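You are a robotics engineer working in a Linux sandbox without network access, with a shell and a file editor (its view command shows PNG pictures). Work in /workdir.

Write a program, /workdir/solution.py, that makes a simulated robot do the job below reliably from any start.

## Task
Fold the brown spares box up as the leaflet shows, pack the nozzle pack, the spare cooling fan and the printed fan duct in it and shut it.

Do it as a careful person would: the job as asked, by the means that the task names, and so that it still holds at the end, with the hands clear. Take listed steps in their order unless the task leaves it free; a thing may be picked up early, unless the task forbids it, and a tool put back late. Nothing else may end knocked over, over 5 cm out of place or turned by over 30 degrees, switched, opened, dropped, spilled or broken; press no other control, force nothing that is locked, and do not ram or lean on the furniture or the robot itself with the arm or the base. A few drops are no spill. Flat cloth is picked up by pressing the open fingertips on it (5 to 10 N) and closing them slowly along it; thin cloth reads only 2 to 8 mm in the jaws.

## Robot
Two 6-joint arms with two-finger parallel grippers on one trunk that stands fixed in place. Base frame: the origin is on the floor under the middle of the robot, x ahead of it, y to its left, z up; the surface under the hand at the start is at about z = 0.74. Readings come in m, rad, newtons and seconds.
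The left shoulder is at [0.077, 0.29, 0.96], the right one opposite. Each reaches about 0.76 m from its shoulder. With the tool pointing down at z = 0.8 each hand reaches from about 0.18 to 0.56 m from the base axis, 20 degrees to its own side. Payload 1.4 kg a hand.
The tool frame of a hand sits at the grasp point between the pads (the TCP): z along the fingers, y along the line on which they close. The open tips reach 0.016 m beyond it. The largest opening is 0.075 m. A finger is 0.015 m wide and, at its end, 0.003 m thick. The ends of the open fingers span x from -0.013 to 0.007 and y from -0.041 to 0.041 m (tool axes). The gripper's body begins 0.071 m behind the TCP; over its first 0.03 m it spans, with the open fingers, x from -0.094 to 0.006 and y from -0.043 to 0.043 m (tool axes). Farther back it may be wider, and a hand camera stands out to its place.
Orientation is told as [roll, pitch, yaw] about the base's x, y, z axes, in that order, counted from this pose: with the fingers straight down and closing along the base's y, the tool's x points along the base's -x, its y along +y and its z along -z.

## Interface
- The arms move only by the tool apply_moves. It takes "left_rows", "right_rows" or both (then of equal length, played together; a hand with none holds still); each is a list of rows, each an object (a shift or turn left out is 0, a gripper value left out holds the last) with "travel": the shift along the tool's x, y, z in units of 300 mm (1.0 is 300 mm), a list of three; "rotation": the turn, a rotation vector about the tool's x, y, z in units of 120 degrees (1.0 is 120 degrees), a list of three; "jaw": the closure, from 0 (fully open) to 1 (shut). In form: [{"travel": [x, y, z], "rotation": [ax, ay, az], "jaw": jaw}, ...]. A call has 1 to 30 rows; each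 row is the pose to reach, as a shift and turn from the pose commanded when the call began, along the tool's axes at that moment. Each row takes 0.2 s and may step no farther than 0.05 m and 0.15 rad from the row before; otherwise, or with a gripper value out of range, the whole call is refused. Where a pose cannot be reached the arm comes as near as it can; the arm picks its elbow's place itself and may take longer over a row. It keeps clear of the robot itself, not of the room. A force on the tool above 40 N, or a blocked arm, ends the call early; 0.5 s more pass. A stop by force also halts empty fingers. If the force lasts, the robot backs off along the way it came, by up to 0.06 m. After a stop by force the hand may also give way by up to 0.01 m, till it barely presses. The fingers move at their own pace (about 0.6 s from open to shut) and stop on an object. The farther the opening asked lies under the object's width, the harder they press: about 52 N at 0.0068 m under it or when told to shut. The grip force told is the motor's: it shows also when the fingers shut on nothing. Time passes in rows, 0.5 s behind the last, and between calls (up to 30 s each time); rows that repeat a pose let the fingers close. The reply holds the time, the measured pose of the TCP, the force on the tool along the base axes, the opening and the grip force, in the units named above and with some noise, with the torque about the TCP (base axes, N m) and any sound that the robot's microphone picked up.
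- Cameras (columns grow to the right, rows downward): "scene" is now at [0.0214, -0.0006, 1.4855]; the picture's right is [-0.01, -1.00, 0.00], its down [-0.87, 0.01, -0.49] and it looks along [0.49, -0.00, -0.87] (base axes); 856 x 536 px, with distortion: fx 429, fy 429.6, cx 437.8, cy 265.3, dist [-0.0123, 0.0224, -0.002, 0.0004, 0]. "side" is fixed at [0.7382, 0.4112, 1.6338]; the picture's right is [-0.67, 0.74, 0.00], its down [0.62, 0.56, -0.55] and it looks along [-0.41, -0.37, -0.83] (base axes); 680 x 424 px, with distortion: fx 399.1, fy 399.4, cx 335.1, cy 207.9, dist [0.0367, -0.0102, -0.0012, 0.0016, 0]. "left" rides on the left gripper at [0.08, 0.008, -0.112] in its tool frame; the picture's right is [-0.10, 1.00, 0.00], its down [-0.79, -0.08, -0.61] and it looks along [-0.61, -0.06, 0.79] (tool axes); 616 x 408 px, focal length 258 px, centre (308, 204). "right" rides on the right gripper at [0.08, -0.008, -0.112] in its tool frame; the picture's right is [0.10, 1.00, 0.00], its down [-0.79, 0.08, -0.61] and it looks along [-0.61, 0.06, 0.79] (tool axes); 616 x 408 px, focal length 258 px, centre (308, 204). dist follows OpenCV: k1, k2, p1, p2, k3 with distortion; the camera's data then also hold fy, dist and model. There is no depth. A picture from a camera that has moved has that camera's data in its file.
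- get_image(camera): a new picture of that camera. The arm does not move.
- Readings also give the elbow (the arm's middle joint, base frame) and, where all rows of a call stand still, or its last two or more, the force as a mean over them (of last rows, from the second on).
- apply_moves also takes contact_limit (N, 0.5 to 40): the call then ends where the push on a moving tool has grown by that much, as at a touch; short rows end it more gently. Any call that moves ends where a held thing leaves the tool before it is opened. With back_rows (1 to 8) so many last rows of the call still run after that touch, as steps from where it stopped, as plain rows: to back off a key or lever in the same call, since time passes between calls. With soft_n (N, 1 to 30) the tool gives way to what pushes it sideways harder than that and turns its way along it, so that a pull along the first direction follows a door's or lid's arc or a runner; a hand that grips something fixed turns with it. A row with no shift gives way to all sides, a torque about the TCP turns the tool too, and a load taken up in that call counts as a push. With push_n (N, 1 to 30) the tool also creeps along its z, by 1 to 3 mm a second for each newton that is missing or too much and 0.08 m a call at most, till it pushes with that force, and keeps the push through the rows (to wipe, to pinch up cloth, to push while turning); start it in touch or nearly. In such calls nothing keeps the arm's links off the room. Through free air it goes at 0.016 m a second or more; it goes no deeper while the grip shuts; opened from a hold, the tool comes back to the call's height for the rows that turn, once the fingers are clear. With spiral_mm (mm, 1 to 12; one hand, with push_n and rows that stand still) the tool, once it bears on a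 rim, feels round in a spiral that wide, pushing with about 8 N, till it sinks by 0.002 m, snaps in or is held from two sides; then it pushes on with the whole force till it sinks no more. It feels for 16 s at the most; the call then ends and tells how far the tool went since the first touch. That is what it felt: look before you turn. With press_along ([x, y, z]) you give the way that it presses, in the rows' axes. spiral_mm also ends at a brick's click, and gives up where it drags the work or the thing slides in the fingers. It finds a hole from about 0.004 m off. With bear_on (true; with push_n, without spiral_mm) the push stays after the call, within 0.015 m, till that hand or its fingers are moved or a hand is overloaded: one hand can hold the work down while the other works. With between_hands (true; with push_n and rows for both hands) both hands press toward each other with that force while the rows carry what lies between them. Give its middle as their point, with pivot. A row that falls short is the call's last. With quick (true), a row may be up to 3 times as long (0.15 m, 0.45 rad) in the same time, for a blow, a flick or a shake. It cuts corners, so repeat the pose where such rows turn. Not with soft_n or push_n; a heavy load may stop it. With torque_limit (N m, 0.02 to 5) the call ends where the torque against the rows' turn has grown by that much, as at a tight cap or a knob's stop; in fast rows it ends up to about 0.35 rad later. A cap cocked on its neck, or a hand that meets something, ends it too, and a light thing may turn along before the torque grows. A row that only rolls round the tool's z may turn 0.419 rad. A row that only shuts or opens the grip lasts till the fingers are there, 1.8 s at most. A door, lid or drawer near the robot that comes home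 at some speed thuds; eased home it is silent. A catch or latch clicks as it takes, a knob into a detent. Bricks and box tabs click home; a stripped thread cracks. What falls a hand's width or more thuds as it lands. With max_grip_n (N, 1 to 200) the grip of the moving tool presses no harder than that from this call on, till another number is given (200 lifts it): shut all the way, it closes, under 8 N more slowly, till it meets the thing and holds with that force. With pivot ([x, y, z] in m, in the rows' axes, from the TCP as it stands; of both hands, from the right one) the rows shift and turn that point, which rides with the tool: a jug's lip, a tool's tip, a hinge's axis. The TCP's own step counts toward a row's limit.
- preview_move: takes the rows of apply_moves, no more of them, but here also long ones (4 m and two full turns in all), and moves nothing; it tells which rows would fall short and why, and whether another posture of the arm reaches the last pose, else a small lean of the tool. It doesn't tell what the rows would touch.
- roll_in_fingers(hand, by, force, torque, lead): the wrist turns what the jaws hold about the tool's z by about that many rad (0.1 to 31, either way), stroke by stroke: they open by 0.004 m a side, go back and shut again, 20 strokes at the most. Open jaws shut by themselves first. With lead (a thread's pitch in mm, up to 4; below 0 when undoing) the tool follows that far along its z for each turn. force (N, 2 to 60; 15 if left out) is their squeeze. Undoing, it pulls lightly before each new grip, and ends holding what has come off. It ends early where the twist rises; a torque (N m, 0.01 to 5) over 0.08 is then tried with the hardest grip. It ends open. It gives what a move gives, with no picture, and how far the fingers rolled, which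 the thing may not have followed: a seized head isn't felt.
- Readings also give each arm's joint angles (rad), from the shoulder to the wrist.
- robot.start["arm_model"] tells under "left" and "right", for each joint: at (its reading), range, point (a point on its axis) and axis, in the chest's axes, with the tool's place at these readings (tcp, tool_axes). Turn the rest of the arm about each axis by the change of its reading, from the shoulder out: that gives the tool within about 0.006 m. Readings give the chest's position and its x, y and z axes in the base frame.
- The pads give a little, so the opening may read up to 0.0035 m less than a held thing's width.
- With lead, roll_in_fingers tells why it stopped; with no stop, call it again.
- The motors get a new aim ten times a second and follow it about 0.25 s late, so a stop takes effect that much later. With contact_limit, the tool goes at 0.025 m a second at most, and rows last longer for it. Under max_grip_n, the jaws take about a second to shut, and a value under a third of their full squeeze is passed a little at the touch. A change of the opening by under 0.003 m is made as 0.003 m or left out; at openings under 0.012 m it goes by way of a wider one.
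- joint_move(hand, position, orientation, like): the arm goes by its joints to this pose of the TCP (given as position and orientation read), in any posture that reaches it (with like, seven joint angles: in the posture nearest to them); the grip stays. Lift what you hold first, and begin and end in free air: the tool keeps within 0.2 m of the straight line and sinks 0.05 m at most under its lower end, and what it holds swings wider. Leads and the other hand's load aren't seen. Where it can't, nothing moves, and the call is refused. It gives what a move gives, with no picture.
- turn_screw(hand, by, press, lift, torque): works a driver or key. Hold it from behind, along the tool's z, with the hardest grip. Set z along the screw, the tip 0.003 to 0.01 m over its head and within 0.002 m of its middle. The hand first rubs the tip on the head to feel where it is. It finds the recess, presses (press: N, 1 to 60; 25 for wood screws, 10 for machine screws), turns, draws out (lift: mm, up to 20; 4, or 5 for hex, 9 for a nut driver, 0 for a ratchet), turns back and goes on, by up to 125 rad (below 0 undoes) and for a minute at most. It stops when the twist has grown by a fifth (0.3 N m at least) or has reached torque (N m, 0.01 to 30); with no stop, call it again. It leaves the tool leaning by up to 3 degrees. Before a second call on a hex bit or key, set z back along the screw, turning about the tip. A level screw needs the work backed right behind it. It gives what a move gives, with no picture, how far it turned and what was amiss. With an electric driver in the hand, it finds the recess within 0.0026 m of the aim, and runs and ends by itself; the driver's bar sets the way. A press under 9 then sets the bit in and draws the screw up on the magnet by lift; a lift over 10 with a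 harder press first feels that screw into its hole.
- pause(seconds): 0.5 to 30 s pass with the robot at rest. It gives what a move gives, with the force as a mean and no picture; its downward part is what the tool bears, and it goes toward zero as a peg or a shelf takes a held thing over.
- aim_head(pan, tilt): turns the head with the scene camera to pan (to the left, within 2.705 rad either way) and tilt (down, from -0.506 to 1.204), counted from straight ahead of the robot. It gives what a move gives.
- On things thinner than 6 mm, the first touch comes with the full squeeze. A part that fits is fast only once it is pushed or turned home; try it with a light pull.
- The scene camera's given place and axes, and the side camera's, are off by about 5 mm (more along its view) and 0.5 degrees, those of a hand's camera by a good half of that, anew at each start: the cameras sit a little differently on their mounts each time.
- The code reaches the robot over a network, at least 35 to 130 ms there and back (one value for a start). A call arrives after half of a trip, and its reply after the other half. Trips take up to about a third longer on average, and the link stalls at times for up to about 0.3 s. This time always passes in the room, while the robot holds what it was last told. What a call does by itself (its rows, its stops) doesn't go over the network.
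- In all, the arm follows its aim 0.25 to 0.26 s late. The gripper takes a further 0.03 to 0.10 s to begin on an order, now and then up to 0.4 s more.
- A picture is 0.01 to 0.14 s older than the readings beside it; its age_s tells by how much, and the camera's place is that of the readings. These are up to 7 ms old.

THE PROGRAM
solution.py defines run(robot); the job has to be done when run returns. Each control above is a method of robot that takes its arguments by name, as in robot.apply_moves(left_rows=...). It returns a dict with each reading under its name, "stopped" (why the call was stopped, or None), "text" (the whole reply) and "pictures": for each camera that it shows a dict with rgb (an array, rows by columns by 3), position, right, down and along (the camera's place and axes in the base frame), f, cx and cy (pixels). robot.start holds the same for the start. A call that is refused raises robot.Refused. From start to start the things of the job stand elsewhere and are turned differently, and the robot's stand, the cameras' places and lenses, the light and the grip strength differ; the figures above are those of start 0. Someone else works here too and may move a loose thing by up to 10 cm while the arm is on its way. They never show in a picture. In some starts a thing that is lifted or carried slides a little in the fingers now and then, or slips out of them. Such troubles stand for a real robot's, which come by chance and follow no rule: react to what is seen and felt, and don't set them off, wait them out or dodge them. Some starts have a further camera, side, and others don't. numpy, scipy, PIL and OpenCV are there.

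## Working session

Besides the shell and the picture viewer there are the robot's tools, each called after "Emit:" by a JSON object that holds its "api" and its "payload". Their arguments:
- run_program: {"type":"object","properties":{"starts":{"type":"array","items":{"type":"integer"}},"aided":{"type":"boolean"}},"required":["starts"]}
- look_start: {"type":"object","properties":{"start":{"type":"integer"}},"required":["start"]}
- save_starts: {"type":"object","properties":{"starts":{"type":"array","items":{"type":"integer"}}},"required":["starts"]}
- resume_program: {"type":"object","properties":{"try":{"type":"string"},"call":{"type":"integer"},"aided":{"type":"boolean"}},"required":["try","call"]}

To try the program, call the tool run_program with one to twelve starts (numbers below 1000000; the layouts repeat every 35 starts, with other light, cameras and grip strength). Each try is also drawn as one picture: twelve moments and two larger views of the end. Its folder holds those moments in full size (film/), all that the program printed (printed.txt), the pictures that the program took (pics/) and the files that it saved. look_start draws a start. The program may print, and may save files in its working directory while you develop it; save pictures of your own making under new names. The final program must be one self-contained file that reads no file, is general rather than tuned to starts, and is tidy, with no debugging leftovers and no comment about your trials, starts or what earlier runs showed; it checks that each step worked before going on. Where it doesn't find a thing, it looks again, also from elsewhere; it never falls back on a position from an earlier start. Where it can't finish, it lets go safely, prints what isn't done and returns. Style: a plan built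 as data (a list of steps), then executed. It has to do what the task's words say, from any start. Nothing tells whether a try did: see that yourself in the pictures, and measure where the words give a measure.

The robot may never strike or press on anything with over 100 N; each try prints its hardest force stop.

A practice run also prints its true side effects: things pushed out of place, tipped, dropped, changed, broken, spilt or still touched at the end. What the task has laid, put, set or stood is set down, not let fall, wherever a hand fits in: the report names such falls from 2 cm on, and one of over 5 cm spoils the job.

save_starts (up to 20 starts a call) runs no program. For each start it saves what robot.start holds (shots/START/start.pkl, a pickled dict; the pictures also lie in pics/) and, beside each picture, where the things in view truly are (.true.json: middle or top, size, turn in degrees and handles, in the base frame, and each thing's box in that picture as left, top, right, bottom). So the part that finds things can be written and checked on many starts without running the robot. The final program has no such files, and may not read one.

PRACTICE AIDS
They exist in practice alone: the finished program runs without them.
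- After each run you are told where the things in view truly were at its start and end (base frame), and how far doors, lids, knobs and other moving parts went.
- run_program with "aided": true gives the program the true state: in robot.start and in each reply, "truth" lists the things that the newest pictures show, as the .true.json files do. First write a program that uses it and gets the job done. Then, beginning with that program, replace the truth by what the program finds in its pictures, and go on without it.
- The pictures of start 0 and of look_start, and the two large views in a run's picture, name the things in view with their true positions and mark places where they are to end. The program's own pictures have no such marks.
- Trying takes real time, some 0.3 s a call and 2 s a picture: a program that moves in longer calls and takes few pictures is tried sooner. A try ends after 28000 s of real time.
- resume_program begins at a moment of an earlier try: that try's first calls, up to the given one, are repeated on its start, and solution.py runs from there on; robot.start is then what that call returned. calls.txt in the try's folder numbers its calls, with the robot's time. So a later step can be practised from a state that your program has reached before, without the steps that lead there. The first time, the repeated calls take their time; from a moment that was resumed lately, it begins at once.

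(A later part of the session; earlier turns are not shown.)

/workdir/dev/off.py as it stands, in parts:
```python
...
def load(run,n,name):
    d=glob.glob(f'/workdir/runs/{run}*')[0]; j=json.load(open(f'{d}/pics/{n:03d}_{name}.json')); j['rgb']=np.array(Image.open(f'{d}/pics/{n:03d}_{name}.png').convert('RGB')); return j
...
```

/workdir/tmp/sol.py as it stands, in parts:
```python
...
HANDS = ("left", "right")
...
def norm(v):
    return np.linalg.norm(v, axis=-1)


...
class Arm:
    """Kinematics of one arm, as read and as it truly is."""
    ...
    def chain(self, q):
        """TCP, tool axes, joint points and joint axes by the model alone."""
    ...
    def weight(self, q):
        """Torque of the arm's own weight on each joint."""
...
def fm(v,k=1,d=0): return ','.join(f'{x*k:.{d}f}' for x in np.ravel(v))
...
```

```bash
cd /workdir && cat exp/_dev.py; cat > tmp/t5.py <<'EOF'
import sys; sys.path.insert(0,'dev')
from off import *
np.set_printoptions(precision=1,suppress=True,linewidth=200)
for s in range(35):
    try: st=pickle.load(open(f'shots/{s}/start.pkl','rb'))
    except Exception as e: print(s,'none'); continue
    out=[]
    for h in HANDS:
        a=Arm(h,st); p,R,pts,ax=a.chain(a.q)
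        q0=np.array([0,0.4,1.4,1.3,1.57,0.0]); p0,R0,pts0,ax0=a.chain(q0)
        out+= [(p-a.told[0])*1e3, p0*1e3, a.eye*1e3]
    print(s,*out)
EOF
python3 tmp/t5.py
```

```text
# ================================================================ DEV HARNESS
import os, pickle, time, traceback
TRUTH={'left side':'sideL','right side':'sideR','left front ear':'fearL','right front ear':'fearR','left back ear':'bearL','right back ear':'bearR','front wall':'front','wall top':'top','inner wall':'inner','back wall':'back','lid':'lid','left lid wing':'wingL','right lid wing':'wingR','lid flap':'flap','':'box','nozzle pack':'pack','spare cooling fan':'fan','printed fan duct':'duct'}
def log(*a):
    with open('log.txt','a') as f: print(*a,file=f)
SHOWN={}
def fm(v,k=1,d=0): return ','.join(f'{x*k:.{d}f}' for x in np.ravel(v))
class Spy:
    def __init__(s,robot):
        s.r=robot; s.start=robot.start; s.Refused=robot.Refused; s.n=0; s.truth={}; s.fresh={}; s.note(robot.start); s.t=0; s.hook=None
    def note(s,r):
        s.t=r.get('t',0) or getattr(s,'t',0); s.reply=r
        if 'truth' in r:
            s.fresh={}
            for t in r['truth']:
                n=TRUTH.get(t['name'].replace('brown spares box','').strip())
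                if n: s.truth[n]=s.fresh[n]=t
        return r
    def __getattr__(s,name):
        def call(**k):
            s.n+=1; r=s.note(getattr(s.r,name)(**k))
            ex=[l for l in r.get('text','').split('\n') if l and not l.startswith(('stops so','left_','right_','t:','chest','head','left joints','right joints'))]
            if ex and name!='get_image': log('    >>',s.n,' '.join(ex)[:200])
            return r
        return call
def plain(rig):
    B=rig.belief
    return dict(n=rig.robot.n,box=(B.box.p,B.box.R,B.box.angles),scene=B.scene,P=B.P,seen=B.seen_at,locked=B.locked,blocks=rig.room.blocks,truth=rig.robot.truth,
        arms={h:dict(vars(a)) for h,a in rig.arms.items()},goal={h:dict(vars(g)) for h,g in rig.goal.items()},extra={k:v for k,v in vars(rig).items() if k not in ('robot','arms','belief','room','goal')})
def mark(rig,name):
    pickle.dump(plain(rig),open(f'mark_{name}.pkl','wb')); log(f'== mark {name} call {rig.robot.n} t={rig.robot.t:.0f}')
def restore(robot,path):
    import glob
    run,name=path.split(':'); d=pickle.load(open((glob.glob(f'/workdir/runs/{run}')+glob.glob(f'/workdir/runs/{run}_*'))[0]+f'/mark_{name}.pkl','rb'))
    rig=TOP.__new__(TOP); rig.robot=robot; robot.n=d['n']; robot.truth={**d['truth'],**robot.truth}; rig.arms={}; rig.goal={}
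    for h in HANDS:
        a=Arm.__new__(Arm); a.adrift=False; vars(a).update(d['arms'][h]); rig.arms[h]=a
        a.errors.setdefault('stray',np.zeros(6)); vars(a).setdefault('spreads',dict(ERRORS))
        rig.goal[h]=Pose(**{k:v for k,v in d['goal'][h].items() if k!='point'})
    B=rig.belief=Belief(rig.arms); B.box=Box(*d['box']); B.scene=d['scene']; B.P=d['P']; B.seen_at=d['seen']; B.locked=d.get('locked',[])
    if len(B.P)<STATES:
        keep=[i for i in range(STATES) if not any(i in range(STATES)[SLOT[h,'stray']] for h in HANDS)]; P=np.eye(STATES)*1e-12; P[np.ix_(keep,keep)]=B.P; B.P=P
    rig.room=Room(rig.arms); rig.room.blocks=d['blocks']; rig.heard=''; rig.table_edge=0.2; rig.glance=None; rig.spares={}; rig.tried=[]; rig.stowed={}; rig.lane=None; rig.carrying=None; vars(rig).update(d['extra'])
    return rig
def show(rig,tag='',hands=''):
    s=rig.robot; b=rig.box; o=f'{s.n:3d} {tag}'
    for h in hands:
        h={'l':'left','r':'right'}[h]; a=rig.arms[h]; g=rig.goal[h]; me=rig.here(h).by(g.finger)
        o+=f" {h[0]}:{fm(b.R.T@(me.tip-b.p),1e3)} e {fm(b.R.T@(me.tip-g.tip),1e3)} dR {fm(np.degrees(b.R.T@rotvec(me.R@g.R.T)))} F {fm(b.R.T@a.force)} g{a.gap*1e3:.0f}/{a.grip:.0f} |"
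    t=s.fresh.get('box')
    if t: o+=f" box {fm(b.R.T@(np.array(t['centre'])-b.p),1e3)} y{t['yaw']-b.yaw:.0f} t{t['tilt']}"
    ch=[(n,t['now']) for n,t in s.fresh.items() if 'now' in t and abs(t['now']-SHOWN.get(n,0))>1.5]; SHOWN.update(ch)
    log(o,' '.join(f"{n}={v:.0f}" for n,v in ch))
def beliefs(rig):
    log('    belief',' '.join(f"{n}={rig.box[n]:.0f}±{rig.belief.spread(n):.0f}" for n in NAMES[1:] if abs(rig.box[n])>.7 or rig.belief.spread(n)>1))
def cheat(rig,spread=2):
    rig.belief.expect(spread,**{n:t['now'] for n,t in rig.robot.fresh.items() if 'now' in t and (abs(t['now'])>.5 or abs(rig.box[n])>.5)})
def overlay(rig,name,edges,ok):
    im=edges.camera.image.astype(np.uint8)[...,::-1].copy()
    for (u,v),k in zip(edges.uv,ok): cv2.circle(im,(int(u*8),int(v*8)),6,(0,255,0) if k else (0,0,255),-1,cv2.LINE_AA,3)
    os.makedirs('ov',exist_ok=True); cv2.imwrite(f'ov/{rig.robot.n:03d}_{name}.png',im)
def peek(rig,name):
    if name in HANDS: a=rig.box.R.T@(rig.here(name).tip-rig.box.p)
    e,ok=rig.look(name); overlay(rig,name,e,ok)
    d=fm(rig.box.R.T@(rig.here(name).tip-rig.box.p)-a,1e3,1) if name in HANDS else ''
    log(f'    look {rig.robot.n} {name} {ok.sum()}/{len(ok)} {d}')
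def snap(rig,name='scene'): rig.robot.get_image(camera=name)
def runner(f,state=None):
    def run(robot):
        spy=Spy(robot); rig=restore(spy,state) if state else TOP(spy)
        try: f(rig)
        except Exception as e:
            log('EXC',repr(e),' < '.join(f'{x.name}:{x.lineno}' for x in traceback.extract_tb(e.__traceback__)[:0:-1])); show(rig,'end','lr'); snap(rig)
    return run
def dev_start(rig):
    """truth-aided start: place the box, calibrate both hands"""
    t=rig.robot.truth['box']; rig.belief.place(*t['centre'][:2],t['yaw'],0.002,0.6)
    rig.room.blocks['leaflet']=(np.array([t['centre'][0]+0.28,t['centre'][1]+.05,TABLE+.13]),np.eye(3),np.array([.08,.22,.135]))
    for h in HANDS: rig.belief.see_fingers(Camera(rig.robot.start['pictures'][h]),h)
def park(rig,h):
    a=rig.arms[h]; s=1 if h=='left' else -1
    rig.go(h,Pose([0.30,s*0.48,0.98],tool_axes(-Z,camera=np.array([-1,-s*.6,0]))))
def calibrate(rig,h,views):
    for (x,y,z),yaw,tilt in views:
        R=rig.box.R@about(Z,yaw)@about(X,tilt[0])@about(Y,tilt[1])@tool_axes(-Z,camera=-X)
        try: rig.go(h,Pose(rig.box.at(x,y,z),R))
        except Setback as e: log('   skip',e); continue
        peek(rig,h)
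def remark(rig):
    rig.room.blocks['leaflet']=leaflet_block(0.569,0.162,8.5)
    for a in rig.arms.values():
        if not hasattr(a,'wanted'): a.wanted=a.aim; a.lead=np.zeros(6)
def trace(tag,rig,hands=''):
    show(rig,tag,hands if hands=="lr" else hands[:1])
def seen_log(rig,name,before,e,ok):
    overlay(rig,name,e,ok); T=rig.robot.fresh; d=''
    if name in HANDS:
        now=rig.belief.snapshot(); a=rig.box.R.T@(rig.here(name).tip-rig.box.p); rig.belief.shift_from(before,np.zeros(STATES))
        d=fm(a-rig.box.R.T@(rig.here(name).tip-rig.box.p),1e3); rig.belief.shift_from(now,np.zeros(STATES))
    w=getattr(rig,'tried',None) and rig.tried[-1][0]; m=e.panel==INDEX.get(w or 'base'); d+=f' [{ok[m].sum()}/{m.sum()}]' if w and len(m) else ''
    log(f'    look {rig.robot.n} {name[0]} {ok.sum()}/{len(ok)} {d}',' '.join(f"{n}={rig.box[n]:.0f}/{T[n]['now']:.0f}" for n in NAMES[1:] if n in T and abs(rig.box[n]-T[n]['now'])>6.5))
def peek(rig,name): return rig.look(name)
_wait=Rig.wait
def _w(rig,t):
    _wait(rig,t)
    if getattr(rig,'check_aim',0):
        for h,a in rig.arms.items():
            p,R,pts,ax=a.chain(a.q); J=a.jacobian(p,pts,ax); w=np.r_[a.force,rig.robot.reply[h+'_ft_torque']]
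            log('   aim',h,fm(a.aim-a.q,1e3),'est',fm(-J.T@w/SERVO,1e3),'tip err',fm((J@(a.aim-a.q+J.T@w/SERVO))[:3],1e3,1))
Rig.wait=_w
TOP=Job
def setback_log(rig,e):
    log('!! SETBACK',str(e)[:90],' < '.join(f'{x.name}' for x in traceback.extract_tb(e.__traceback__)[:0:-1])); show(rig,'at','lr'); rig.robot.fails=getattr(rig.robot,'__dict__').get('fails',0)+1
    if rig.robot.fails>MAXFAIL: raise RuntimeError('too many setbacks')
MAXFAIL=5
def steps(rig,first=0,last=99):
    for k,step in list(enumerate(PLAN))[first:last+1]:
        log(f'-- {k} {step[0]} @{rig.robot.n}')
        if not carry_out(rig,*step): log('GAVE UP'); snap(rig); return
        mark(rig,str(k))
    log('ALL DONE')
0 [ 0.2 -0.  -0.2] [401.1 299.8 964.1] [  79.3    7.8 -111.7] [0.6 0.  0.1] [ 401.  -299.9  964.1] [  79.6   -8.2 -110.2]
1 [ 0.1 -0.1 -0.4] [401.2 299.9 964. ] [  79.4    8.  -111.8] [-0.2 -0.1  0.4] [ 401.1 -299.9  964. ] [  80.1   -8.5 -110.8]
2 [ 0.  -0.2  0. ] [401.1 299.8 964.2] [  79.     7.8 -112. ] [-0.3  0.3  0.4] [ 401.1 -299.9  964.1] [  80.2   -8.1 -110.5]
3 [ 0.1 -0.   0.3] [401.1 300.  964.1] [  78.9    7.9 -112.1] [ 0.  -0.3  0.1] [ 401.2 -299.7  964.1] [  80.2   -7.9 -110.6]
4 [-0.3 -0.1  0.6] [400.9 299.7 963.9] [  79.4    7.9 -112.4] [-0.3 -0.4 -0. ] [ 400.9 -300.   963.9] [  80.1   -8.1 -110.5]
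5 [ 0.1 -0.1  0.1] [400.9 299.8 963.8] [  79.3    7.9 -111.8] [-0.4  0.2 -0.4] [ 400.9 -299.9  963.9] [  80.1   -8.  -110.4]
6 [ 0.  -0.1  0.9] [401.  299.7 964. ] [  79.     7.8 -112.2] [ 0.  -0.3  0.1] [ 400.9 -300.   964. ] [  80.    -8.1 -110.3]
7 [ 0.1 -0.4  0.4] [401.1 299.7 964.2] [  79.3    7.9 -112. ] [-0.  -0.3  0.5] [ 401.1 -300.   964.2] [  80.2   -7.9 -110.9]
8 [-0.1 -0.  -0.4] [401.2 299.9 964. ] [  79.4    7.8 -111.8] [-0.  -0.2  0.1] [ 401.2 -299.9  963.9] [  79.9   -8.1 -111. ]
9 [ 0.1  0.1 -0.1] [401.3 300.  964. ] [  79.3    7.7 -111.9] [ 0.2  0.3 -0.5] [ 401.4 -299.7  964. ] [  80.1   -8.2 -110.3]
10 [ 0.1 -0.2  0. ] [401.1 299.9 964.1] [  79.3    7.8 -112.1] [-0.1 -0.4  0.1] [ 401.  -299.9  964.1] [  80.    -8.  -110.3]
11 [-0.5  0.2 -0.2] [401.  299.8 963.9] [  79.3    8.1 -111.6] [-0.1  0.1 -0.3] [ 401.  -299.9  963.8] [  80.3   -8.2 -110.3]
12 [ 0.4 -0.2  0.2] [401.3 300.  963.9] [  79.1    7.6 -111.9] [ 0.2 -0.3 -0. ] [ 401.3 -299.8  963.9] [  80.2   -8.5 -110.2]
13 [-0.1 -0.3  0.1] [401.  299.8 963.9] [  79.2    7.5 -112. ] [-0.1  0.2  0. ] [ 401.  -299.8  964. ] [  80.4   -8.1 -110.4]
14 [-0.3 -0.4 -0.1] [400.9 299.8 964.1] [  79.1    7.8 -111.7] [-0.3 -0.4  0.1] [ 401.  -300.   964.1] [  79.9   -8.3 -110.6]
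15 [ 0.2 -0.2 -0.2] [401.2 299.8 963.8] [  79.2    8.  -112.2] [0.1 0.2 0. ] [ 401.2 -299.9  963.8] [  79.8   -8.1 -110.9]
16 [-0.4  0.   0.3] [401.  299.8 964.1] [  79.3    7.9 -111.9] [-0.6  0.3 -0.4] [ 401.  -299.8  964. ] [  80.3   -8.4 -110.4]
17 [ 0.  -0.1  0.1] [400.9 299.9 963.9] [  79.2    7.9 -111.9] [-0.3  0.4 -0.1] [ 400.9 -299.8  963.9] [  80.1   -7.9 -110.6]
18 [ 0.2 -0.3  0.2] [401.  299.8 964.1] [  79.2    7.5 -112.1] [-0.4 -0.3 -0.1] [ 401.  -300.   964.2] [  80.2   -8.4 -110.6]
19 [ 0.2 -0.2 -0. ] [401.1 299.8 964. ] [  79.2    8.  -112.2] [ 0.1 -0.1  0. ] [ 401.2 -299.9  964. ] [  80.1   -8.1 -110.4]
20 [-0.1 -0.4 -0.1] [401.  299.8 964. ] [  79.     7.6 -111.6] [-0.2  0.  -0.4] [ 400.9 -299.9  964.1] [  80.5   -8.2 -110.4]
21 [-0.1  0.3  0. ] [401.  299.8 964.2] [  79.3    8.  -111.8] [0.2 0.1 0.3] [ 401.  -299.8  964.2] [  80.1   -8.4 -110.7]
22 [-0.1  0.3  0. ] [401.2 299.8 963.9] [  79.1    8.2 -112.1] [ 0.3 -0.2 -0.3] [ 401.1 -299.9  963.9] [  79.8   -8.3 -110.6]
23 [-0.2  0.   0. ] [401.2 299.8 963.9] [  79.2    8.  -112.2] [-0.1 -0.2 -0.3] [ 401.1 -299.8  963.8] [  80.    -8.5 -110.6]
24 [0.1 0.1 0.3] [401.  299.9 964. ] [  79.1    8.  -112. ] [-0.1  0.4 -0.2] [ 401.  -299.8  963.9] [  80.    -7.9 -110.7]
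25 [-0.1  0.3 -0.6] [401.1 300.  964. ] [  79.4    7.9 -111.9] [-0.2  0.1  0.1] [ 401.1 -299.8  964. ] [  80.3   -8.  -110.5]
26 [ 0.2 -0.4  0.5] [401.  299.7 964.1] [  79.3    7.9 -112. ] [ 0.1 -0.3  0.4] [ 400.9 -300.1  964.1] [  79.8   -8.  -110.8]
27 [ 0.3  0.2 -0.1] [401.1 299.8 963.9] [  79.3    7.8 -112. ] [ 0.1 -0.2  0.3] [ 401.  -299.9  963.9] [  79.8   -8.  -110.6]
28 [-0.1 -0.3  0. ] [401.  300.1 964. ] [  79.3    7.9 -111.9] [-0.3 -0.2  0. ] [ 401.  -299.7  964. ] [  80.2   -8.3 -110.4]
29 [ 0.   0.2 -0.1] [401.3 299.8 964.1] [  79.5    7.8 -112. ] [ 0.4 -0.1 -0.2] [ 401.3 -299.9  964.1] [  79.9   -8.3 -110.6]
30 [-0.1  0.2 -0.3] [401.  300.  963.9] [  79.2    7.8 -111.8] [0. 0. 0.] [ 401.1 -299.8  963.9] [  80.2   -8.1 -110.4]
31 [-0.  -0.6 -0.1] [401.  299.7 964.1] [  79.3    7.7 -112. ] [0.  0.1 0.2] [ 401.  -300.   964.1] [  80.    -7.9 -110.5]
32 [ 0.1 -0.1  0.6] [400.8 299.9 964.1] [  79.4    8.  -112.2] [-0.6 -0.1 -0.1] [ 400.9 -299.8  964.1] [  80.    -8.2 -110.4]
33 [0.  0.3 0.4] [401.  300.1 964.4] [  78.9    7.8 -112. ] [-0.4  0.3  0.1] [ 401.1 -299.7  964.3] [  79.9   -8.  -110.3]
34 [0.1 0.2 0.2] [401.1 300.1 963.9] [  79.3    7.5 -112.2] [-0.1  0.5  0.1] [ 401.  -299.7  964. ] [  79.9   -7.9 -110.7]
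```

```bash
cd /workdir && ls -t exp tmp/*.py | head -20; ls -d runs/10*; ls -t exp | head -3; cat exp/$(ls -t exp | grep -v _dev | head -1); ls runs/101*/ | head -20; head -c 1500 runs/101*/log.txt
```

```text
tmp/sol.py
tmp/t5.py
tmp/p.py
tmp/t4.py
tmp/t3.py
tmp/t7.py
tmp/t6.py
tmp/t2.py
tmp/t1.py
tmp/pr.py
tmp/t.py
tmp/g2.py
tmp/s3.py
tmp/s2.py
tmp/g1.py
tmp/o2.py
tmp/o1.py
tmp/s1.py
tmp/unused.py
tmp/c3.py
runs/100_start122
runs/101_start122
_dev.py
r.py
views.py
def go(rig):
    data=pickle.load(open('/workdir/runs/100_start122/views.pkl','rb')); ref=None
    def grey(n): return cv2.cvtColor(np.array(rig.robot.get_image(camera=n)['pictures'][n]['rgb'],np.uint8),cv2.COLOR_RGB2GRAY)
    def flow(a,b,mask=None):
        p=cv2.goodFeaturesToTrack(a,300,0.02,10,mask=mask); q,s,_=cv2.calcOpticalFlowPyrLK(a,b,p,None); d=(q-p)[s[:,0]>0,0]; return fm(np.median(d,0),1,1)
    ref=grey('scene')
    for i in (3,24,22,9,24,31,2):
        rig.go_to_posture('right',data[i][0],OPEN)
        a=grey('right'); s=grey('scene'); rig.wait(2); b=grey('right'); s2=grey('scene')
        log(i,'scene',flow(ref,s),flow(ref,s2),'hand drift',flow(a,b),'vs before',flow(cv2.cvtColor(np.array(data[i][2]['rgb'],np.uint8),cv2.COLOR_RGB2GRAY),b),rig.robot.reply.get('chest position'),fm(rig.arms['right'].force))
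    rig.wait(0.5); log(rig.robot.reply['text'])
run=runner(go,'099_start122:6')
calls.txt
film
film.png
log.txt
pics
printed.txt
solution.py
3 scene 0.0,-0.0 0.0,0.0 hand drift -0.0,-0.0 vs before 2.0,-1.5 None -1,-2,-0
24 scene 0.0,-0.0 0.0,-0.0 hand drift -0.0,0.0 vs before -0.3,0.2 None -2,-2,0
22 scene 0.0,-0.0 0.0,0.0 hand drift 0.1,0.0 vs before 0.1,0.0 None 1,2,1
9 scene 0.0,0.0 0.0,0.0 hand drift 0.0,-0.0 vs before -2.4,-0.0 None -0,-0,-1
24 scene 0.0,-0.0 0.0,-0.0 hand drift -0.6,-0.4 vs before -0.0,1.1 None -2,-2,-2
31 scene 0.0,-0.0 0.0,0.0 hand drift -0.1,0.1 vs before 0.6,0.1 None 1,2,1
2 scene 0.0,0.0 0.0,-0.0 hand drift -0.0,-0.0 vs before 0.8,1.3 None -2,-2,-1
t: 244.9
left_position: [0.2972, 0.4724, 0.994]
left_orientation: [0.005, 0.051, 0.559]
left_contact_force: [1.7, 0.4, 0.2]
left_mean force: [1.62, 0.79, 0.79]
left_ft_torque: [-0.03, -0.02, -0.01]
left_finger_gap: 0.0749
left_grip_force: 0.1
left_joint angles: [-0.616, 0.297, 0.0, 1.436, 1.457, 1.58, -0.058]
left_elbow: [0.139, 0.3561, 1.2118]
right_position: [0.4665, 0.0242, 0.9033]
right_orientation: [-0.331, 0.084, 1.725]
right_contact_force: [-2.6, -2.0, -0.3]
right_mean force: [-2.4, -2.77, -0.57]
right_ft_torque: [0.0, -0.07, -0.04]
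right_finger_gap: 0.075
right_grip_force: 0.1
right_joint angles: [0.824, 0.984, 0.0, 0.738, 1.203, 1.838, -0.942]
right_elbow: [0.2231, -0.1239, 1.106]
chest position: [-0.0001, -0.0001, 0.9599]
chest axes: [[1.0, 0.0, 0.0], [0.0, 1.0, 0.0], [0.0, 0.0, 1.0]]
head pan, tilt: [0.098, 1.0]
stops so far: 1, the hardest at 40 N
```

```bash
cd /workdir && cat exp/views.py; for f in t1 t2 t3 t6 t7; do echo "#### $f"; cat tmp/$f.py; done; ls runs/100_start122
```

```text
def go(rig):
    rng=np.random.default_rng(1); data=[]; hand='right'; a=rig.arms[hand]
    while len(data)<36:
        R=about(Z,rng.uniform(-50,150))@about(X,rng.uniform(-35,35))@about(Y,rng.uniform(-30,10))@DOWN
        pose=Pose(rig.box.at(rng.uniform(-120,100),rng.uniform(-200,20),rng.uniform(95,190)),R)
        if rig.ease(hand,[pose],())<0.12: continue
        eye=pose.p+R@a.eye; d=R@a.eye_axes[:,2]; hit=rig.box.R.T@(eye+d*(TABLE-eye[2])/d[2]-rig.box.p)
        if d[2]>-0.5 or abs(hit[0])>0.12 or not -0.13<hit[1]<0.15: continue
        try: rig.go(hand,pose)
        except Setback as e: log(e); continue
        c=rig.picture(hand); data.append((a.q.copy(),a.aim.copy(),rig.robot.reply['pictures'][hand]))
    pickle.dump(data,open('views.pkl','wb'))
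run=runner(go,STATE)
#### t1
import sys; sys.path.insert(0,'dev')
from dry import *
np.set_printoptions(precision=3,suppress=True,linewidth=160)
for st in ('098_start122:x',):
  rig=dry(st)
  for hand in HANDS:
    side = 1 if hand == "left" else -1
    R = tool_axes(-Z, camera=np.array([-1, -0.6 * side, 0]))
    pose=Pose((0.30, side * 0.48, 0.98), R)
    arm=rig.arms[hand]
    bearing = np.arctan2(*(pose.p - arm.points[0])[1::-1])
    print(st,hand,arm.q,arm.facing(bearing),arm.solve(pose.p,pose.R,arm.facing(bearing)),arm.solve(pose.p,pose.R,arm.q))
    print(arm.errors)
#### t2
import os; os.environ['OMP_NUM_THREADS']=os.environ['OPENBLAS_NUM_THREADS']='1'
import sys; sys.path.insert(0,'dev')
from off import *
np.set_printoptions(precision=1,suppress=True,linewidth=200)
OUT={}
for run in ('099_start122','097_start124','097_start126','097_start133'):
  out=OUT[run]=[]; ns=pics(run,'right')[1:]; L=open(f'runs/{run}/log.txt').read()
  k=L.split('-- 6 ')[1].split('== mark 6')[0].count('look'); print(run)
  for n,m in [(n,6) for n in ns[:k]]+([] if '122' in run else [(ns[k+j],10+j) for j in range(4)]):
    rig=dry(f'{run}:{m+(m>6)}'); B=rig.belief; a=rig.arms['right']; B.box=dry(f'{run}:{5 if m==6 else m}').box; a.gap=0 if m>6 else .075
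    c=cam(rig,run,n,'right'); p0,R0=c.p.copy(),c.R.copy(); mount=a.errors['mount'].copy()
    B.doubt(SLOT['right','mount'],[.01,.01,.01,.03,.03,.03]); B.doubt(SLOT['box'],[1e-5]*6)
    def g(d):
        a.errors['mount']=a.errors['mount']+np.r_[d,0,0,0]
    e=B.see_best(c,'right',[partial(g,d) for d in [(0,0,0),*.008*np.eye(3),*-.008*np.eye(3)]],rig.room.hides)
    B.doubt(SLOT['right','mount'],[.003,.003,.003,.01,.01,.01]); e=B.see_box(c,'right',rig.room.hides)
    ok=e.fits()
    Rt=c.told[1]@a.eye_axes.T; tt=c.told[0]-Rt@a.eye; R=c.R@a.eye_axes.T; t=c.p-R@a.eye
    print(n,ok.sum(),len(ok),'q',np.round(a.q,2).tolist(),'vs model',(c.p-p0)*1e3,'TCP',(t-tt)*1e3,round(norm(t-tt)*1e3),np.degrees(rotvec(R@Rt.T)))
    out.append((a.q.copy(),c.p.copy(),c.R.copy(),ok.mean()))
pickle.dump(OUT,open('tmp/poses.pkl','wb'))
#### t3
import pickle,glob,re,numpy as np
D={}
for f in sorted(glob.glob('runs/0[89]*/mark_6.pkl')):
    L=open(f.replace('mark_6.pkl','log.txt')).read()
    if '-- 1 ' not in L: continue
    d=pickle.load(open(f,'rb')); s=f.split('start')[1].split('/')[0]
    for h in ('left','right'):
        c=np.array([[float(x) for x in m] for m in re.findall(r'look \d+ %s \d+/\d+ (-?\d+),(-?\d+),(-?\d+)'%h[0],L)])
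        k=L.split('-- %d '%(1 if h=='left' else 6))[1].split('== mark')[0].count('look')
        z=np.degrees(d['arms'][h]['errors']['zero']); n=np.linalg.norm(c,axis=1)
        D[s,h]=(round(n[1:k+4*(h=='right')].mean(),1),s,h[0],round(n[0]),np.round(z).astype(int).tolist(),round(z[1:4].sum(),1),L.count('SETBACK'),'ALL DONE' in L)
R=sorted(D.values())[::-1]; print(len(R),np.percentile([r[0] for r in R],[25,50,75,90]))
for r in R[:16]: print(*r)
print([ (r[0],r[5]) for r in R[16:] if abs(r[5])>4])
#### t6
import sys; sys.path.insert(0,'dev')
from off import *
out=pickle.load(open('tmp/100_start122.pkl','rb')); rig=dry('099_start122:6'); a=rig.arms['right']
rows=[]; m=a.errors['mount']; print(m, rig.box.p, rig.box.yaw)
sh=np.array([0.405,0.208,0.7415])-rig.box.p
for i,(q,aim,p,Rc,*o) in enumerate(out):
    R=Rc@a.eye_axes.T@turn(m[3:]).T; t=p+sh-R@(a.eye+m[:3]); u=q.copy()
    for _ in range(30):
        h,A,pts,ax=a.chain(u); u=u+damped(a.jacobian(h,pts,ax),np.r_[t-h,rotvec(R@A.T)])
    t0,R0,pts,ax=a.chain(q)
    rows.append((round(q[1],2),i,fm(q,1,2),'dq',fm(u-q,1e3),'tcp',fm(t-t0,1e3),'res',fm(o[3],1e3),'elbow',fm(pts[2],1e3),'wrist',fm(pts[3],1e3)))
for r in sorted(rows): print(*r[1:])
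#### t7
import sys; sys.path.insert(0,'dev')
from off import *
from scipy.optimize import least_squares
np.set_printoptions(precision=1,suppress=True,linewidth=200)
out=pickle.load(open('tmp/100_start122.pkl','rb')); rig=dry('099_start122:6'); a=rig.arms['right']; out=[o for i,o in enumerate(out) if i!=8]
K=['zero','foot','mount','flex']; a.errors['play']*=0
def res(x,w):
    for i,k in enumerate(K): a.errors[k]=x[6*i:6*i+6]
    r=[]
    for q,aim,p,Rc,*o in out:
        t,R=a.true_chain(q,aim)[:2]; m=a.errors['mount']
        r.append(np.r_[(p-t-R@(a.eye+m[:3]))/0.001,rotvec(Rc@(R@turn(m[3:])@a.eye_axes).T)/0.003])
    return np.r_[np.ravel(r),x/np.hstack([ERRORS[k] for k in K])/w]
for w in (1,10):
    s=least_squares(res,np.hstack([a.errors[k] for k in K]),args=(w,),x_scale=np.hstack([ERRORS[k] for k in K]))
    r=s.fun[:-24].reshape(-1,6); print(w,s.x.reshape(4,6)*1e3,'rms',r.std(0)); print(r[:,0])
calls.txt
film
film.png
pics
printed.txt
solution.py
views.pkl
```

```bash
cd /workdir && python3 tmp/t6.py; python3 tmp/t7.py
```

```text
[ 0.00036032  0.00395392  0.00140049  0.003424   -0.00125184  0.00429151] [0.41469923 0.20848919 0.74132177] 0.7174317985543998
12 0.87,0.34,1.90,0.53,1.57,1.22 dq 82,-70,91,-148,84,66 tcp -11,21,11 res -5,1,-3 elbow 130,-218,1209 wrist 277,-42,1103
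31 1.09,0.38,1.70,0.82,1.89,-0.46 dq 85,-42,51,-107,75,81 tcp -16,24,8 res -5,2,-1 elbow 115,-195,1205 wrist 227,21,1137
30 0.87,0.39,1.76,0.64,1.61,-1.14 dq 74,-69,89,-140,76,66 tcp -11,19,13 res -5,1,-2 elbow 138,-207,1204 wrist 291,-26,1118
35 0.73,0.42,1.85,0.46,1.28,-1.58 dq 71,-79,101,-154,80,60 tcp -10,17,16 res -4,2,-1 elbow 155,-214,1201 wrist 323,-63,1089
1 1.10,0.48,1.65,0.74,1.76,-0.53 dq 86,-42,60,-125,78,76 tcp -17,25,8 res -6,1,-2 elbow 124,-175,1195 wrist 233,39,1116
29 0.87,0.50,1.48,0.76,1.43,-1.26 dq 74,-73,96,-145,81,58 tcp -13,20,15 res -6,1,1 elbow 155,-188,1192 wrist 315,2,1150
21 0.73,0.56,1.29,1.12,1.22,0.18 dq 65,-101,147,-192,64,63 tcp -8,19,0 res -7,-1,0 elbow 180,-193,1183 wrist 368,-25,1172
32 0.72,0.59,1.60,0.74,1.30,-1.43 dq 65,-83,116,-167,67,59 tcp -7,18,11 res -4,2,0 elbow 185,-190,1179 wrist 361,-34,1085
7 0.79,0.61,1.31,1.07,1.44,0.04 dq 65,-94,146,-185,65,66 tcp -8,20,0 res -6,-2,-1 elbow 181,-178,1176 wrist 358,-1,1146
33 0.71,0.61,1.40,0.91,1.16,0.98 dq 59,-99,145,-192,69,60 tcp -9,16,3 res -4,-1,1 elbow 191,-189,1176 wrist 379,-28,1124
0 1.12,0.62,1.55,0.71,1.89,-0.96 dq 77,-36,55,-115,77,75 tcp -17,23,10 res -6,3,-1 elbow 135,-144,1175 wrist 238,69,1087
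13 0.81,0.65,1.38,1.04,1.15,-0.27 dq 68,-89,132,-193,64,69 tcp -9,20,-1 res -5,0,1 elbow 183,-169,1170 wrist 352,10,1114
6 0.92,0.68,1.43,0.84,1.74,1.08 dq 66,-70,107,-152,70,64 tcp -9,22,7 res -4,0,1 elbow 174,-152,1165 wrist 320,38,1089
14 0.87,0.71,1.08,1.19,1.76,-1.03 dq 67,-84,128,-154,62,64 tcp -12,22,9 res -8,0,1 elbow 184,-152,1160 wrist 346,41,1165
27 0.95,0.72,1.18,1.03,1.48,0.69 dq 74,-79,129,-178,76,63 tcp -13,24,2 res -8,-0,-0 elbow 173,-142,1159 wrist 319,62,1136
16 0.85,0.74,1.36,0.84,1.78,-0.26 dq 61,-75,120,-159,63,61 tcp -9,20,6 res -5,1,1 elbow 190,-151,1155 wrist 349,31,1083
5 0.87,0.75,1.10,1.10,1.91,-0.97 dq 66,-79,120,-143,58,61 tcp -14,22,11 res -5,-0,2 elbow 189,-146,1153 wrist 351,47,1143
4 1.01,0.79,1.10,1.19,1.59,-1.00 dq 74,-64,106,-156,63,67 tcp -14,25,4 res -6,0,1 elbow 171,-125,1146 wrist 306,88,1127
17 0.97,0.79,1.04,0.99,1.53,-1.02 dq 66,-74,117,-159,75,57 tcp -13,22,12 res -7,1,3 elbow 177,-129,1145 wrist 319,80,1140
26 0.99,0.80,1.11,1.34,1.75,-0.47 dq 73,-71,121,-168,52,76 tcp -13,25,-4 res -9,1,-0 elbow 175,-126,1144 wrist 314,84,1119
18 0.78,0.82,0.95,1.35,1.57,-0.06 dq 56,-100,170,-196,56,55 tcp -4,21,-2 res -4,-1,-0 elbow 213,-150,1139 wrist 393,26,1149
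20 0.84,0.87,0.95,1.14,1.34,1.46 dq 57,-96,173,-204,70,51 tcp -8,19,1 res -3,-2,-1 elbow 209,-136,1130 wrist 378,52,1127
15 0.78,0.90,0.91,1.11,1.28,0.68 dq 44,-90,164,-204,62,40 tcp -1,18,-0 res 3,-3,-1 elbow 222,-141,1123 wrist 402,36,1124
25 0.82,0.90,0.99,1.20,1.42,-0.47 dq 52,-87,153,-190,56,52 tcp -4,20,-1 res -2,-1,1 elbow 215,-135,1124 wrist 388,48,1104
23 0.66,0.91,0.96,1.31,1.26,-0.99 dq 39,-84,154,-197,49,41 tcp 4,16,-4 res 3,-2,-0 elbow 240,-160,1122 wrist 439,-5,1106
8 0.84,0.94,0.77,0.95,1.61,-1.57 dq 41,-115,237,-238,60,51 tcp -8,13,8 res -1,-8,-8 elbow 217,-127,1115 wrist 385,59,1139
19 0.99,0.96,0.93,1.02,1.47,-1.43 dq 65,-76,134,-175,71,60 tcp -14,23,10 res -7,2,3 elbow 189,-101,1110 wrist 326,110,1088
34 0.85,0.96,0.79,1.27,1.62,0.24 dq 43,-86,162,-194,56,46 tcp -0,21,-1 res 1,-2,-1 elbow 215,-122,1111 wrist 381,68,1126
11 0.94,0.98,0.89,1.16,2.02,-0.66 dq 63,-91,161,-169,57,64 tcp -15,22,6 res -7,-0,2 elbow 201,-107,1107 wrist 350,97,1093
2 0.83,0.99,0.73,1.21,1.83,-0.94 dq 41,-70,135,-168,53,40 tcp -1,20,6 res 6,-2,-1 elbow 223,-123,1106 wrist 393,61,1129
3 1.05,1.01,0.83,1.22,1.78,-1.21 dq 68,-75,136,-165,63,68 tcp -16,24,7 res -7,-1,2 elbow 182,-89,1100 wrist 309,129,1091
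10 0.86,1.01,0.80,1.34,1.17,0.16 dq 44,-86,172,-217,58,45 tcp -1,19,-10 res 4,-3,-2 elbow 220,-116,1100 wrist 385,74,1100
22 1.08,1.03,0.81,1.11,1.89,1.94 dq 66,-84,155,-174,73,62 tcp -15,23,11 res -9,-2,1 elbow 176,-83,1096 wrist 294,140,1089
9 0.91,1.06,0.78,0.96,1.31,0.63 dq 37,-78,161,-203,66,35 tcp -0,19,1 res 5,-2,-2 elbow 214,-103,1089 wrist 369,97,1083
24 0.84,1.09,0.64,1.03,1.19,1.08 dq 26,-81,176,-213,61,28 tcp 5,16,-1 res 10,-3,-4 elbow 229,-111,1082 wrist 397,77,1102
28 1.04,1.12,0.65,1.32,2.08,-0.48 dq 54,-79,152,-167,55,61 tcp -12,22,3 res -2,-1,1 elbow 190,-78,1076 wrist 317,139,1088
1 [[   8.   -14.2   19.5 -142.7   43.1   15.1]
 [ -16.5    3.4   -0.4   11.2  -21.3    1.2]
 [  -1.2    2.6   -1.7    0.4   -3.2   -0.8]
 [  -0.     1.5    0.2   -4.     2.3   -0. ]] rms [4.1 1.4 1.4 0.8 1.  0.9]
[-1.4 -2.  10.7 -2.3 -2.3  0.4 -1.3 -3.5  6.1  5.3 -3.  -2.  -3.3 -2.3  5.1 -1.6 -2.3 -0.7 -3.1 -0.3 -3.6 -4.7  6.5 11.9  0.4 -5.  -5.7  2.  -0.6 -0.1 -1.1  0.1 -1.9  4.3  0.6]
10 [[   8.   -12.6   22.  -143.8   42.6   15.2]
 [ -16.2    3.9   -0.4   15.5  -25.3    1.2]
 [  -1.2    2.6   -1.8    0.3   -3.1   -0.8]
 [  -0.     1.8    0.2   -4.5    5.1   -0. ]] rms [4.1 1.5 1.4 0.8 1.  0.9]
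[-1.4 -1.9 10.6 -2.4 -2.3  0.4 -1.3 -3.4  6.   5.3 -3.  -1.9 -3.2 -2.3  5.1 -1.5 -2.3 -0.7 -3.1 -0.3 -3.5 -4.7  6.5 11.8  0.4 -5.  -5.7  2.  -0.6  0.  -1.   0.2 -1.8  4.3  0.7]
```

```bash
cd /workdir && cat >> tmp/t7.py <<'EOF'
rows=[]
for (q,aim,p,Rc,*o),x in zip(out,r):
    t,R,pts,ax=a.chain(q)
    rows.append((round(x[0],1),'yz',fm(x[1:3]),'tcp',fm(t,1e3),'reach',round(norm(t-pts[1])*1e3),round(norm(pts[3]-pts[1])*1e3),'w',fm(a.weight(q),1,1),'aim-q',fm(aim-q,1e3),'z',fm(R[:,2],1,2)))
for x in sorted(rows): print(*x)
EOF
python3 tmp/t7.py | tail -35
```

```text
-5.7 yz 1,0 tcp 293,99,897 reach 447 460 w 0.0,10.7,5.2,0.4,0.1,0.0 aim-q -0,-7,1,-2,-2,3 z 0.04,0.22,-0.97
-5.0 yz -1,-0 tcp 319,2,891 reach 384 468 w 0.0,10.7,4.8,-0.1,-0.1,-0.0 aim-q 2,-8,1,11,5,4 z 0.09,-0.19,-0.98
-4.7 yz 0,2 tcp 335,189,852 reach 552 495 w 0.0,12.3,5.2,0.4,-0.2,0.0 aim-q 3,8,-7,2,7,-0 z 0.36,0.01,-0.93
-3.5 yz 1,0 tcp 321,19,940 reach 393 447 w 0.0,9.6,5.2,0.3,0.2,0.0 aim-q -4,-4,-3,5,-7,-8 z -0.11,0.36,-0.93
-3.4 yz -1,-1 tcp 336,10,904 reach 399 444 w 0.0,9.9,5.1,0.3,0.1,0.0 aim-q -7,-6,-6,7,-7,-9 z 0.01,0.20,-0.98
-3.2 yz 1,1 tcp 292,28,881 reach 391 434 w 0.0,9.9,4.9,0.2,0.2,0.0 aim-q -3,10,-13,10,-2,-6 z -0.25,0.32,-0.91
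-3.1 yz 2,2 tcp 374,136,849 reach 529 486 w 0.0,12.0,5.3,0.4,0.1,0.0 aim-q 5,10,-15,12,-0,-8 z 0.04,0.24,-0.97
-3.0 yz -2,2 tcp 421,32,878 reach 478 490 w 0.0,12.0,5.1,0.3,-0.2,-0.0 aim-q 2,-2,-4,1,7,-10 z 0.41,-0.17,-0.90
-2.4 yz -2,2 tcp 373,92,862 reach 492 494 w 0.0,12.0,5.0,0.2,-0.1,-0.0 aim-q -1,5,0,4,-6,-7 z 0.21,-0.04,-0.98
-2.3 yz -0,1 tcp 408,9,934 reach 446 472 w 0.0,10.6,5.2,0.3,-0.1,-0.0 aim-q 3,0,2,-3,6,-11 z 0.25,0.00,-0.97
-2.3 yz -1,1 tcp 336,60,887 reach 440 470 w 0.0,10.9,5.0,0.2,-0.0,0.0 aim-q -7,-0,1,-1,-3,3 z 0.06,0.05,-1.00
-2.3 yz 1,2 tcp 375,106,903 reach 497 475 w 0.0,11.3,5.4,0.5,0.0,0.0 aim-q 4,8,-5,3,-1,-8 z 0.15,0.28,-0.95
-1.9 yz 1,-2 tcp 292,37,881 reach 397 393 w 0.0,8.9,5.1,0.5,-0.1,0.0 aim-q -4,-4,1,3,-6,1 z 0.28,0.15,-0.95
-1.9 yz 3,-1 tcp 292,40,874 reach 402 348 w 0.0,7.8,5.0,0.6,0.0,0.0 aim-q -1,-6,9,-12,-2,3 z 0.23,0.28,-0.93
-1.8 yz 2,2 tcp 330,61,911 reach 434 431 w 0.0,9.9,5.1,0.4,0.2,-0.0 aim-q -5,-2,0,-0,-3,3 z -0.11,0.43,-0.90
-1.5 yz 0,-0 tcp 386,4,845 reach 441 437 w 0.0,10.6,5.0,0.4,-0.1,0.0 aim-q 4,1,-16,11,7,-4 z 0.28,0.01,-0.96
-1.4 yz 1,-1 tcp 329,61,867 reach 441 410 w 0.0,9.8,5.0,0.5,-0.2,-0.0 aim-q 3,8,-1,-7,8,-5 z 0.39,0.09,-0.92
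-1.3 yz 1,1 tcp 327,64,845 reach 446 427 w 0.0,10.2,5.0,0.4,-0.1,0.0 aim-q -0,-9,3,-5,-3,5 z 0.24,0.04,-0.97
-1.0 yz 1,-1 tcp 296,3,909 reach 368 385 w 0.0,8.2,5.1,0.4,-0.2,0.0 aim-q 3,6,-8,4,6,-1 z 0.38,0.06,-0.92
-0.7 yz -1,-1 tcp 366,-3,908 reach 409 484 w 0.0,11.0,5.0,0.1,0.0,0.0 aim-q 0,10,-14,9,4,8 z 0.01,0.01,-1.00
-0.6 yz 1,1 tcp 384,54,920 reach 462 421 w 0.0,9.4,5.4,0.7,0.1,0.0 aim-q -5,-8,9,-8,-4,-9 z 0.15,0.39,-0.91
-0.3 yz 1,0 tcp 342,132,904 reach 499 484 w 0.0,11.5,5.2,0.3,0.1,-0.0 aim-q -2,-9,2,2,-1,2 z -0.05,0.28,-0.96
0.0 yz 1,-1 tcp 367,-6,887 reach 412 374 w 0.0,8.3,5.2,0.6,-0.0,0.0 aim-q 1,-1,-4,-0,4,4 z 0.25,0.24,-0.94
0.2 yz 1,0 tcp 393,-3,844 reach 441 401 w 0.0,9.5,4.9,0.4,0.2,0.0 aim-q -1,8,-4,-7,-1,-5 z -0.02,0.33,-0.94
0.4 yz -1,1 tcp 366,33,861 reach 444 481 w 0.0,11.5,5.0,0.2,0.1,0.0 aim-q 1,-5,-3,7,8,1 z -0.07,0.14,-0.99
0.4 yz -2,2 tcp 431,3,923 reach 461 470 w 0.0,10.9,5.2,0.4,-0.2,-0.0 aim-q -10,10,-26,5,1,-4 z 0.37,-0.07,-0.92
0.7 yz 2,-0 tcp 391,7,863 reach 442 358 w 0.0,8.4,5.0,0.7,0.2,0.0 aim-q -1,-4,1,-2,0,-2 z 0.09,0.47,-0.88
2.0 yz -3,1 tcp 390,67,877 reach 481 506 w 0.0,12.4,5.0,0.2,-0.3,-0.0 aim-q 2,10,-7,8,3,-7 z 0.45,-0.20,-0.87
4.3 yz -1,-1 tcp 370,60,882 reach 461 497 w 0.0,11.9,5.1,0.3,-0.0,0.0 aim-q 3,2,4,-6,8,-7 z 0.12,0.06,-0.99
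5.1 yz -0,-1 tcp 361,100,896 reach 485 488 w 0.0,11.7,5.3,0.4,0.2,0.0 aim-q -7,11,-8,1,-7,-2 z -0.05,0.35,-0.93
5.3 yz -2,-2 tcp 301,87,877 reach 444 496 w 0.0,11.9,4.9,0.1,0.2,-0.0 aim-q -6,-2,-5,6,-5,-11 z -0.30,0.25,-0.92
6.0 yz -0,-2 tcp 343,173,856 reach 542 498 w 0.0,12.6,5.4,0.6,0.1,0.0 aim-q 2,10,-2,-2,-2,4 z 0.00,0.42,-0.91
6.5 yz -3,-1 tcp 402,-14,864 reach 437 483 w 0.0,11.4,4.9,0.0,0.2,0.0 aim-q -3,-5,-8,7,-4,-5 z -0.22,0.22,-0.95
10.6 yz -3,-2 tcp 466,26,903 reach 504 501 w 0.0,12.1,5.2,0.4,-0.1,-0.0 aim-q -4,16,-22,9,2,-10 z 0.33,-0.02,-0.94
11.8 yz -0,-3 tcp 363,186,895 reach 557 506 w 0.0,12.8,5.4,0.6,0.2,-0.0 aim-q 5,-3,20,-20,1,5 z -0.05,0.50,-0.86
```

```bash
cd /workdir && grep -n -e '-- 1[012] ' runs/099_start122/log.txt; awk '/-- 11 /,0' runs/099_start122/log.txt | cut -c1-220 | head -90
```

```text
117:-- 10 draw the box near @132
119:-- 11 fold an ear in @132
149:-- 12 fold an ear in @172
-- 11 fold an ear in @132
  bend fearL -117,-106,-24,1 [-15. 155.]
    look 134 l 115/180 -1,-1,-0 [55/55] 
  pin ((np.float64(72.0), -100, 1.4), 90, -45, 0) 0.46
    reseat 159 204 -6,3,-0
    look 137 r 204/379 10,-6,-2 [27/80] 
    >> 138 stopped in row 13 (right hand): the force on the tool passed its limit at 54 N (the readings are from after the stop); the commanded pose is now the measured one
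!! SETBACK stopped in row 13 (right hand): the force on the tool passed its limit at 54 N (the readin play < follow < pin < bend_ear < fold_ear
138 at l:-89,-90,60 e 0,0,0 dR 0,0,0 F 0,1,0 g28/0 | r:82,-103,3 e 0,0,0 dR 0,0,0 F 3,1,3 g0/0 | box -21,26,1 y2 t0 sideR=69
  box 0.86 398,239,740 0
    look 147 l 386/465 3,-2,-1 [61/61] fearL=4/-14
    look 148 l 386/465 0,-0,0 [61/61] fearL=4/-14
  room 0.097 0.696,0.216,-7.920 board 0.75 475,-243,740 24 edge 0.303
  spare nozzle pack 0.80 442,-162,749 32
  spare cooling fan 0.81 513,-319,749 40
  spare fan duct 0.94 477,-241,749 28
  bend fearL -117,-106,-12,1 [  4. 155.]
    mend fearL 4>-14 share 0.77 gain 40.0
    look 155 l 195/268 1,0,0 [70/71] 
  bend fearL -117,-106,-12,1 [-14. 155.]
    look 157 l 145/221 -1,1,-1 [80/80] 
  pin ((np.float64(55.0), -92, 1.4), 45, -45, 0) 0.49
    look 160 r 251/405 8,-2,-1 [15/54] 
161 pinned r:61,-89,14 e 6,3,13 dR 1,-1,0 F 6,3,12 g0/0 | box -5,-1,1 y-0 t0 inner=51
    look 162 l 121/174 -1,-1,0 [60/61] 
164 grip 2.1 l:-95,-97,26 e 1,2,-3 dR 0,-0,0 F 1,0,-0 g2/52 | box -6,-1,1 y1 t0 
166 bent l:-73,-36,28 e -0,-1,-2 dR -0,-0,-0 F -3,-1,1 g2/52 | r:60,-89,13 e 6,3,11 dR 1,-1,0 F 2,0,13 g0/0 | box -6,-1,1 y1 t0 fearL=154
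171 off l:-60,-65,64 e 1,-0,-1 dR 0,-0,0 F -1,0,-1 g24/0 | box -6,-1,1 y1 t0 fearL=92
    look 172 l 329/367 -2,-1,0 [72/73] 
== mark 11 call 172 t=484
-- 12 fold an ear in @172
  bend fearR 117,-106,156,-1 [30. 54.]
    look 174 l 223/275 1,-3,1 [60/61] 
  pin ((np.float64(-72.0), -100, 1.4), 135, -45, 15) 0.53
    look 177 r 237/349 -8,7,0 [25/30] 
178 pinned r:-66,-98,12 e 6,2,10 dR 1,-2,-0 F -2,-1,16 g0/36 | box -7,-1,1 y0 t0 
    look 179 l 218/274 0,1,-0 [59/61] 
181 grip 0.0 l:85,-95,35 e 3,1,-2 dR -0,-0,-0 F -1,2,-0 g0/40 | box -15,6,1 y4 t0 fearR=-4 sideR=76
!! SETBACK the fingers have missed the card grip_card < bend_ear < fold_ear
181 at l:85,-95,35 e 3,1,-2 dR -0,-0,-0 F -1,2,-0 g0/40 | r:-69,-96,12 e 3,4,11 dR 1,-1,-0 F 1,0,11 g0/36 | box -15,6,1 y4 t0 
  box 0.89 388,249,740 5
    look 191 l 399/516 3,1,-0 [61/62] 
    look 192 l 406/517 0,0,0 [61/62] 
  room 0.099 0.698,0.215,-6.600 board 0.75 476,-246,740 27 edge 0.307
  spare nozzle pack 0.78 442,-162,749 32
  spare cooling fan 0.79 513,-319,749 40
  spare fan duct 0.91 476,-240,749 24
  slide ('sideL', 0, 0, 1) 2 1 412,210,741
    look 199 l 174/287 -2,-0,-0 [32/33] 
201 grip 2.1 l:-92,7,31 e -2,1,-2 dR 0,1,-0 F -1,0,-0 g2/52 | box -11,-2,1 y-1 t0 sideL=85
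202 slid l:-70,-25,32 e -2,1,-1 dR -0,1,0 F -1,2,-0 g2/52 | box 11,-41,1 y-5 t0 
    look 204 l 196/246 3,0,0 [35/36] 
204 off l:-91,8,72 e 1,1,-0 dR -0,-0,0 F 0,0,-1 g30/0 | box -8,-1,1 y0 t0 
  bend fearR 117,-106,156,1 [ 30. 155.]
    look 207 l 270/339 0,-1,0 [57/60] 
  pin ((np.float64(-72.0), -100, 1.4), 135, -45, 15) 0.23
    look 210 r 234/357 -1,1,-1 [17/41] 
211 pinned r:-66,-100,11 e 6,0,10 dR 0,-1,-1 F -3,-5,13 g0/0 | box -6,0,1 y0 t0 
    look 212 l 260/341 -1,-0,-0 [54/62] 
214 grip 0.0 l:69,-108,36 e -1,-3,3 dR -0,-0,-0 F -0,-1,1 g0/40 | box -9,2,1 y1 t0 
!! SETBACK the fingers have missed the card grip_card < bend_ear < fold_ear
214 at l:69,-108,36 e -1,-3,3 dR -0,-0,-0 F -0,-1,1 g0/40 | r:-68,-97,12 e 4,3,10 dR 0,-1,-0 F -1,-1,13 g0/0 | box -9,2,1 y1 t0 
  box 0.91 405,214,740 0
    look 223 l 419/495 0,1,-1 [61/62] bearL=2/-14
    look 224 l 413/496 -0,0,-0 [61/62] bearL=2/-14
  room 0.098 0.703,0.217,-7.920 board 0.75 476,-244,740 24 edge 0.303
  spare nozzle pack 0.76 442,-162,749 32
  spare cooling fan 0.79 513,-319,749 40
  spare fan duct 0.93 476,-242,749 24
  bend fearR 117,-106,168,1 [ 31. 155.]
    look 231 l 231/332 -0,-0,1 [56/59] bearL=2/-14
  pin ((np.float64(-72.0), -100, 1.4), 135, -35, 15) 0.56
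    look 234 r 212/337 -2,1,-1 [28/43] bearL=2/-14
235 pinned r:-66,-102,8 e 6,-2,6 dR -0,-1,-0 F -0,-0,14 g0/0 | box -8,-1,1 y-0 t0 
    look 236 l 231/330 0,-1,0 [58/59] bearL=2/-14
238 grip 2.2 l:69,-107,35 e -1,-2,1 dR -0,-0,-0 F 3,-1,1 g2/32 | box -8,-1,3 y0 t2 fearR=31 front=2 sideR=77
    >> 239 left hand out of reach, approached as far as the arm can: row 13 (row 13: the arm would meet the other arm; short by 0.003 m and 0.052 rad)
!! SETBACK a move fell short play < follow < bend_ear < fold_ear
239 at l:48,-91,32 e 0,0,0 dR 0,0,0 F 3,-2,3 g2/32 | r:-67,-101,8 e 5,-1,7 dR -0,-1,-0 F 1,1,12 g0/0 | box -8,-1,2 y0 t1 fearR=58 sideR=89
    >> 243 left hand out of reach, approached as far as the arm can: row 3 (row 3: the arm would meet the other arm; short by 0.014 m and 0.0 rad)
!! SETBACK a move fell short play < swing < go_to_posture < go < park < let_go < recover
243 at l:44,-51,144 e 0,0,0 dR 0,0,0 F -4,1,-1 g75/0 | r:-73,-111,106 e -0,1,-0 dR 0,0,0 F -0,-1,-1 g15/0 | box -9,-1,1 y-1 t0 fearR=26 front=-0 sideR=86
    >> 244 left hand out of reach, approached as far as the arm can: row 8 (row 8: the arm would meet the other arm; short by 0.004 m and 0.0 rad)
    >> 245 right hand out of reach, approached as far as the arm can: row 5 (row 5: the arm would meet the other arm; short by 0.005 m and 0.0 rad)
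    >> 246 left hand out of reach, approached as far as the arm can: row 1 (row 1: the arm would meet the other arm; short by 0.019 m and 0.017 rad)
!! SETBACK a move fell short play < swing < go_to_posture < go < park < let_go < recover
246 at l:43,-74,157 e 0,0,0 dR 0,0,0 F -0,-0,-1 g75/0 | r:-73,-111,107 e 0,0,0 dR 0,0,0 F 1,2,1 g31/0 | box -9,-1,1 y-1 t0 
EXC RuntimeError('too many setbacks') setback_log:2582 < carry_out:2466 < steps:2587 < <lambda>:2590
246 end l:43,-74,157 e 0,0,0 dR 0,0,0 F -0,-0,-1 g75/0 | r:-73,-111,107 e 0,0,0 dR 0,0,0 F 1,2,1 g31/0 | box -9,-1,1 y-1 t0 
```

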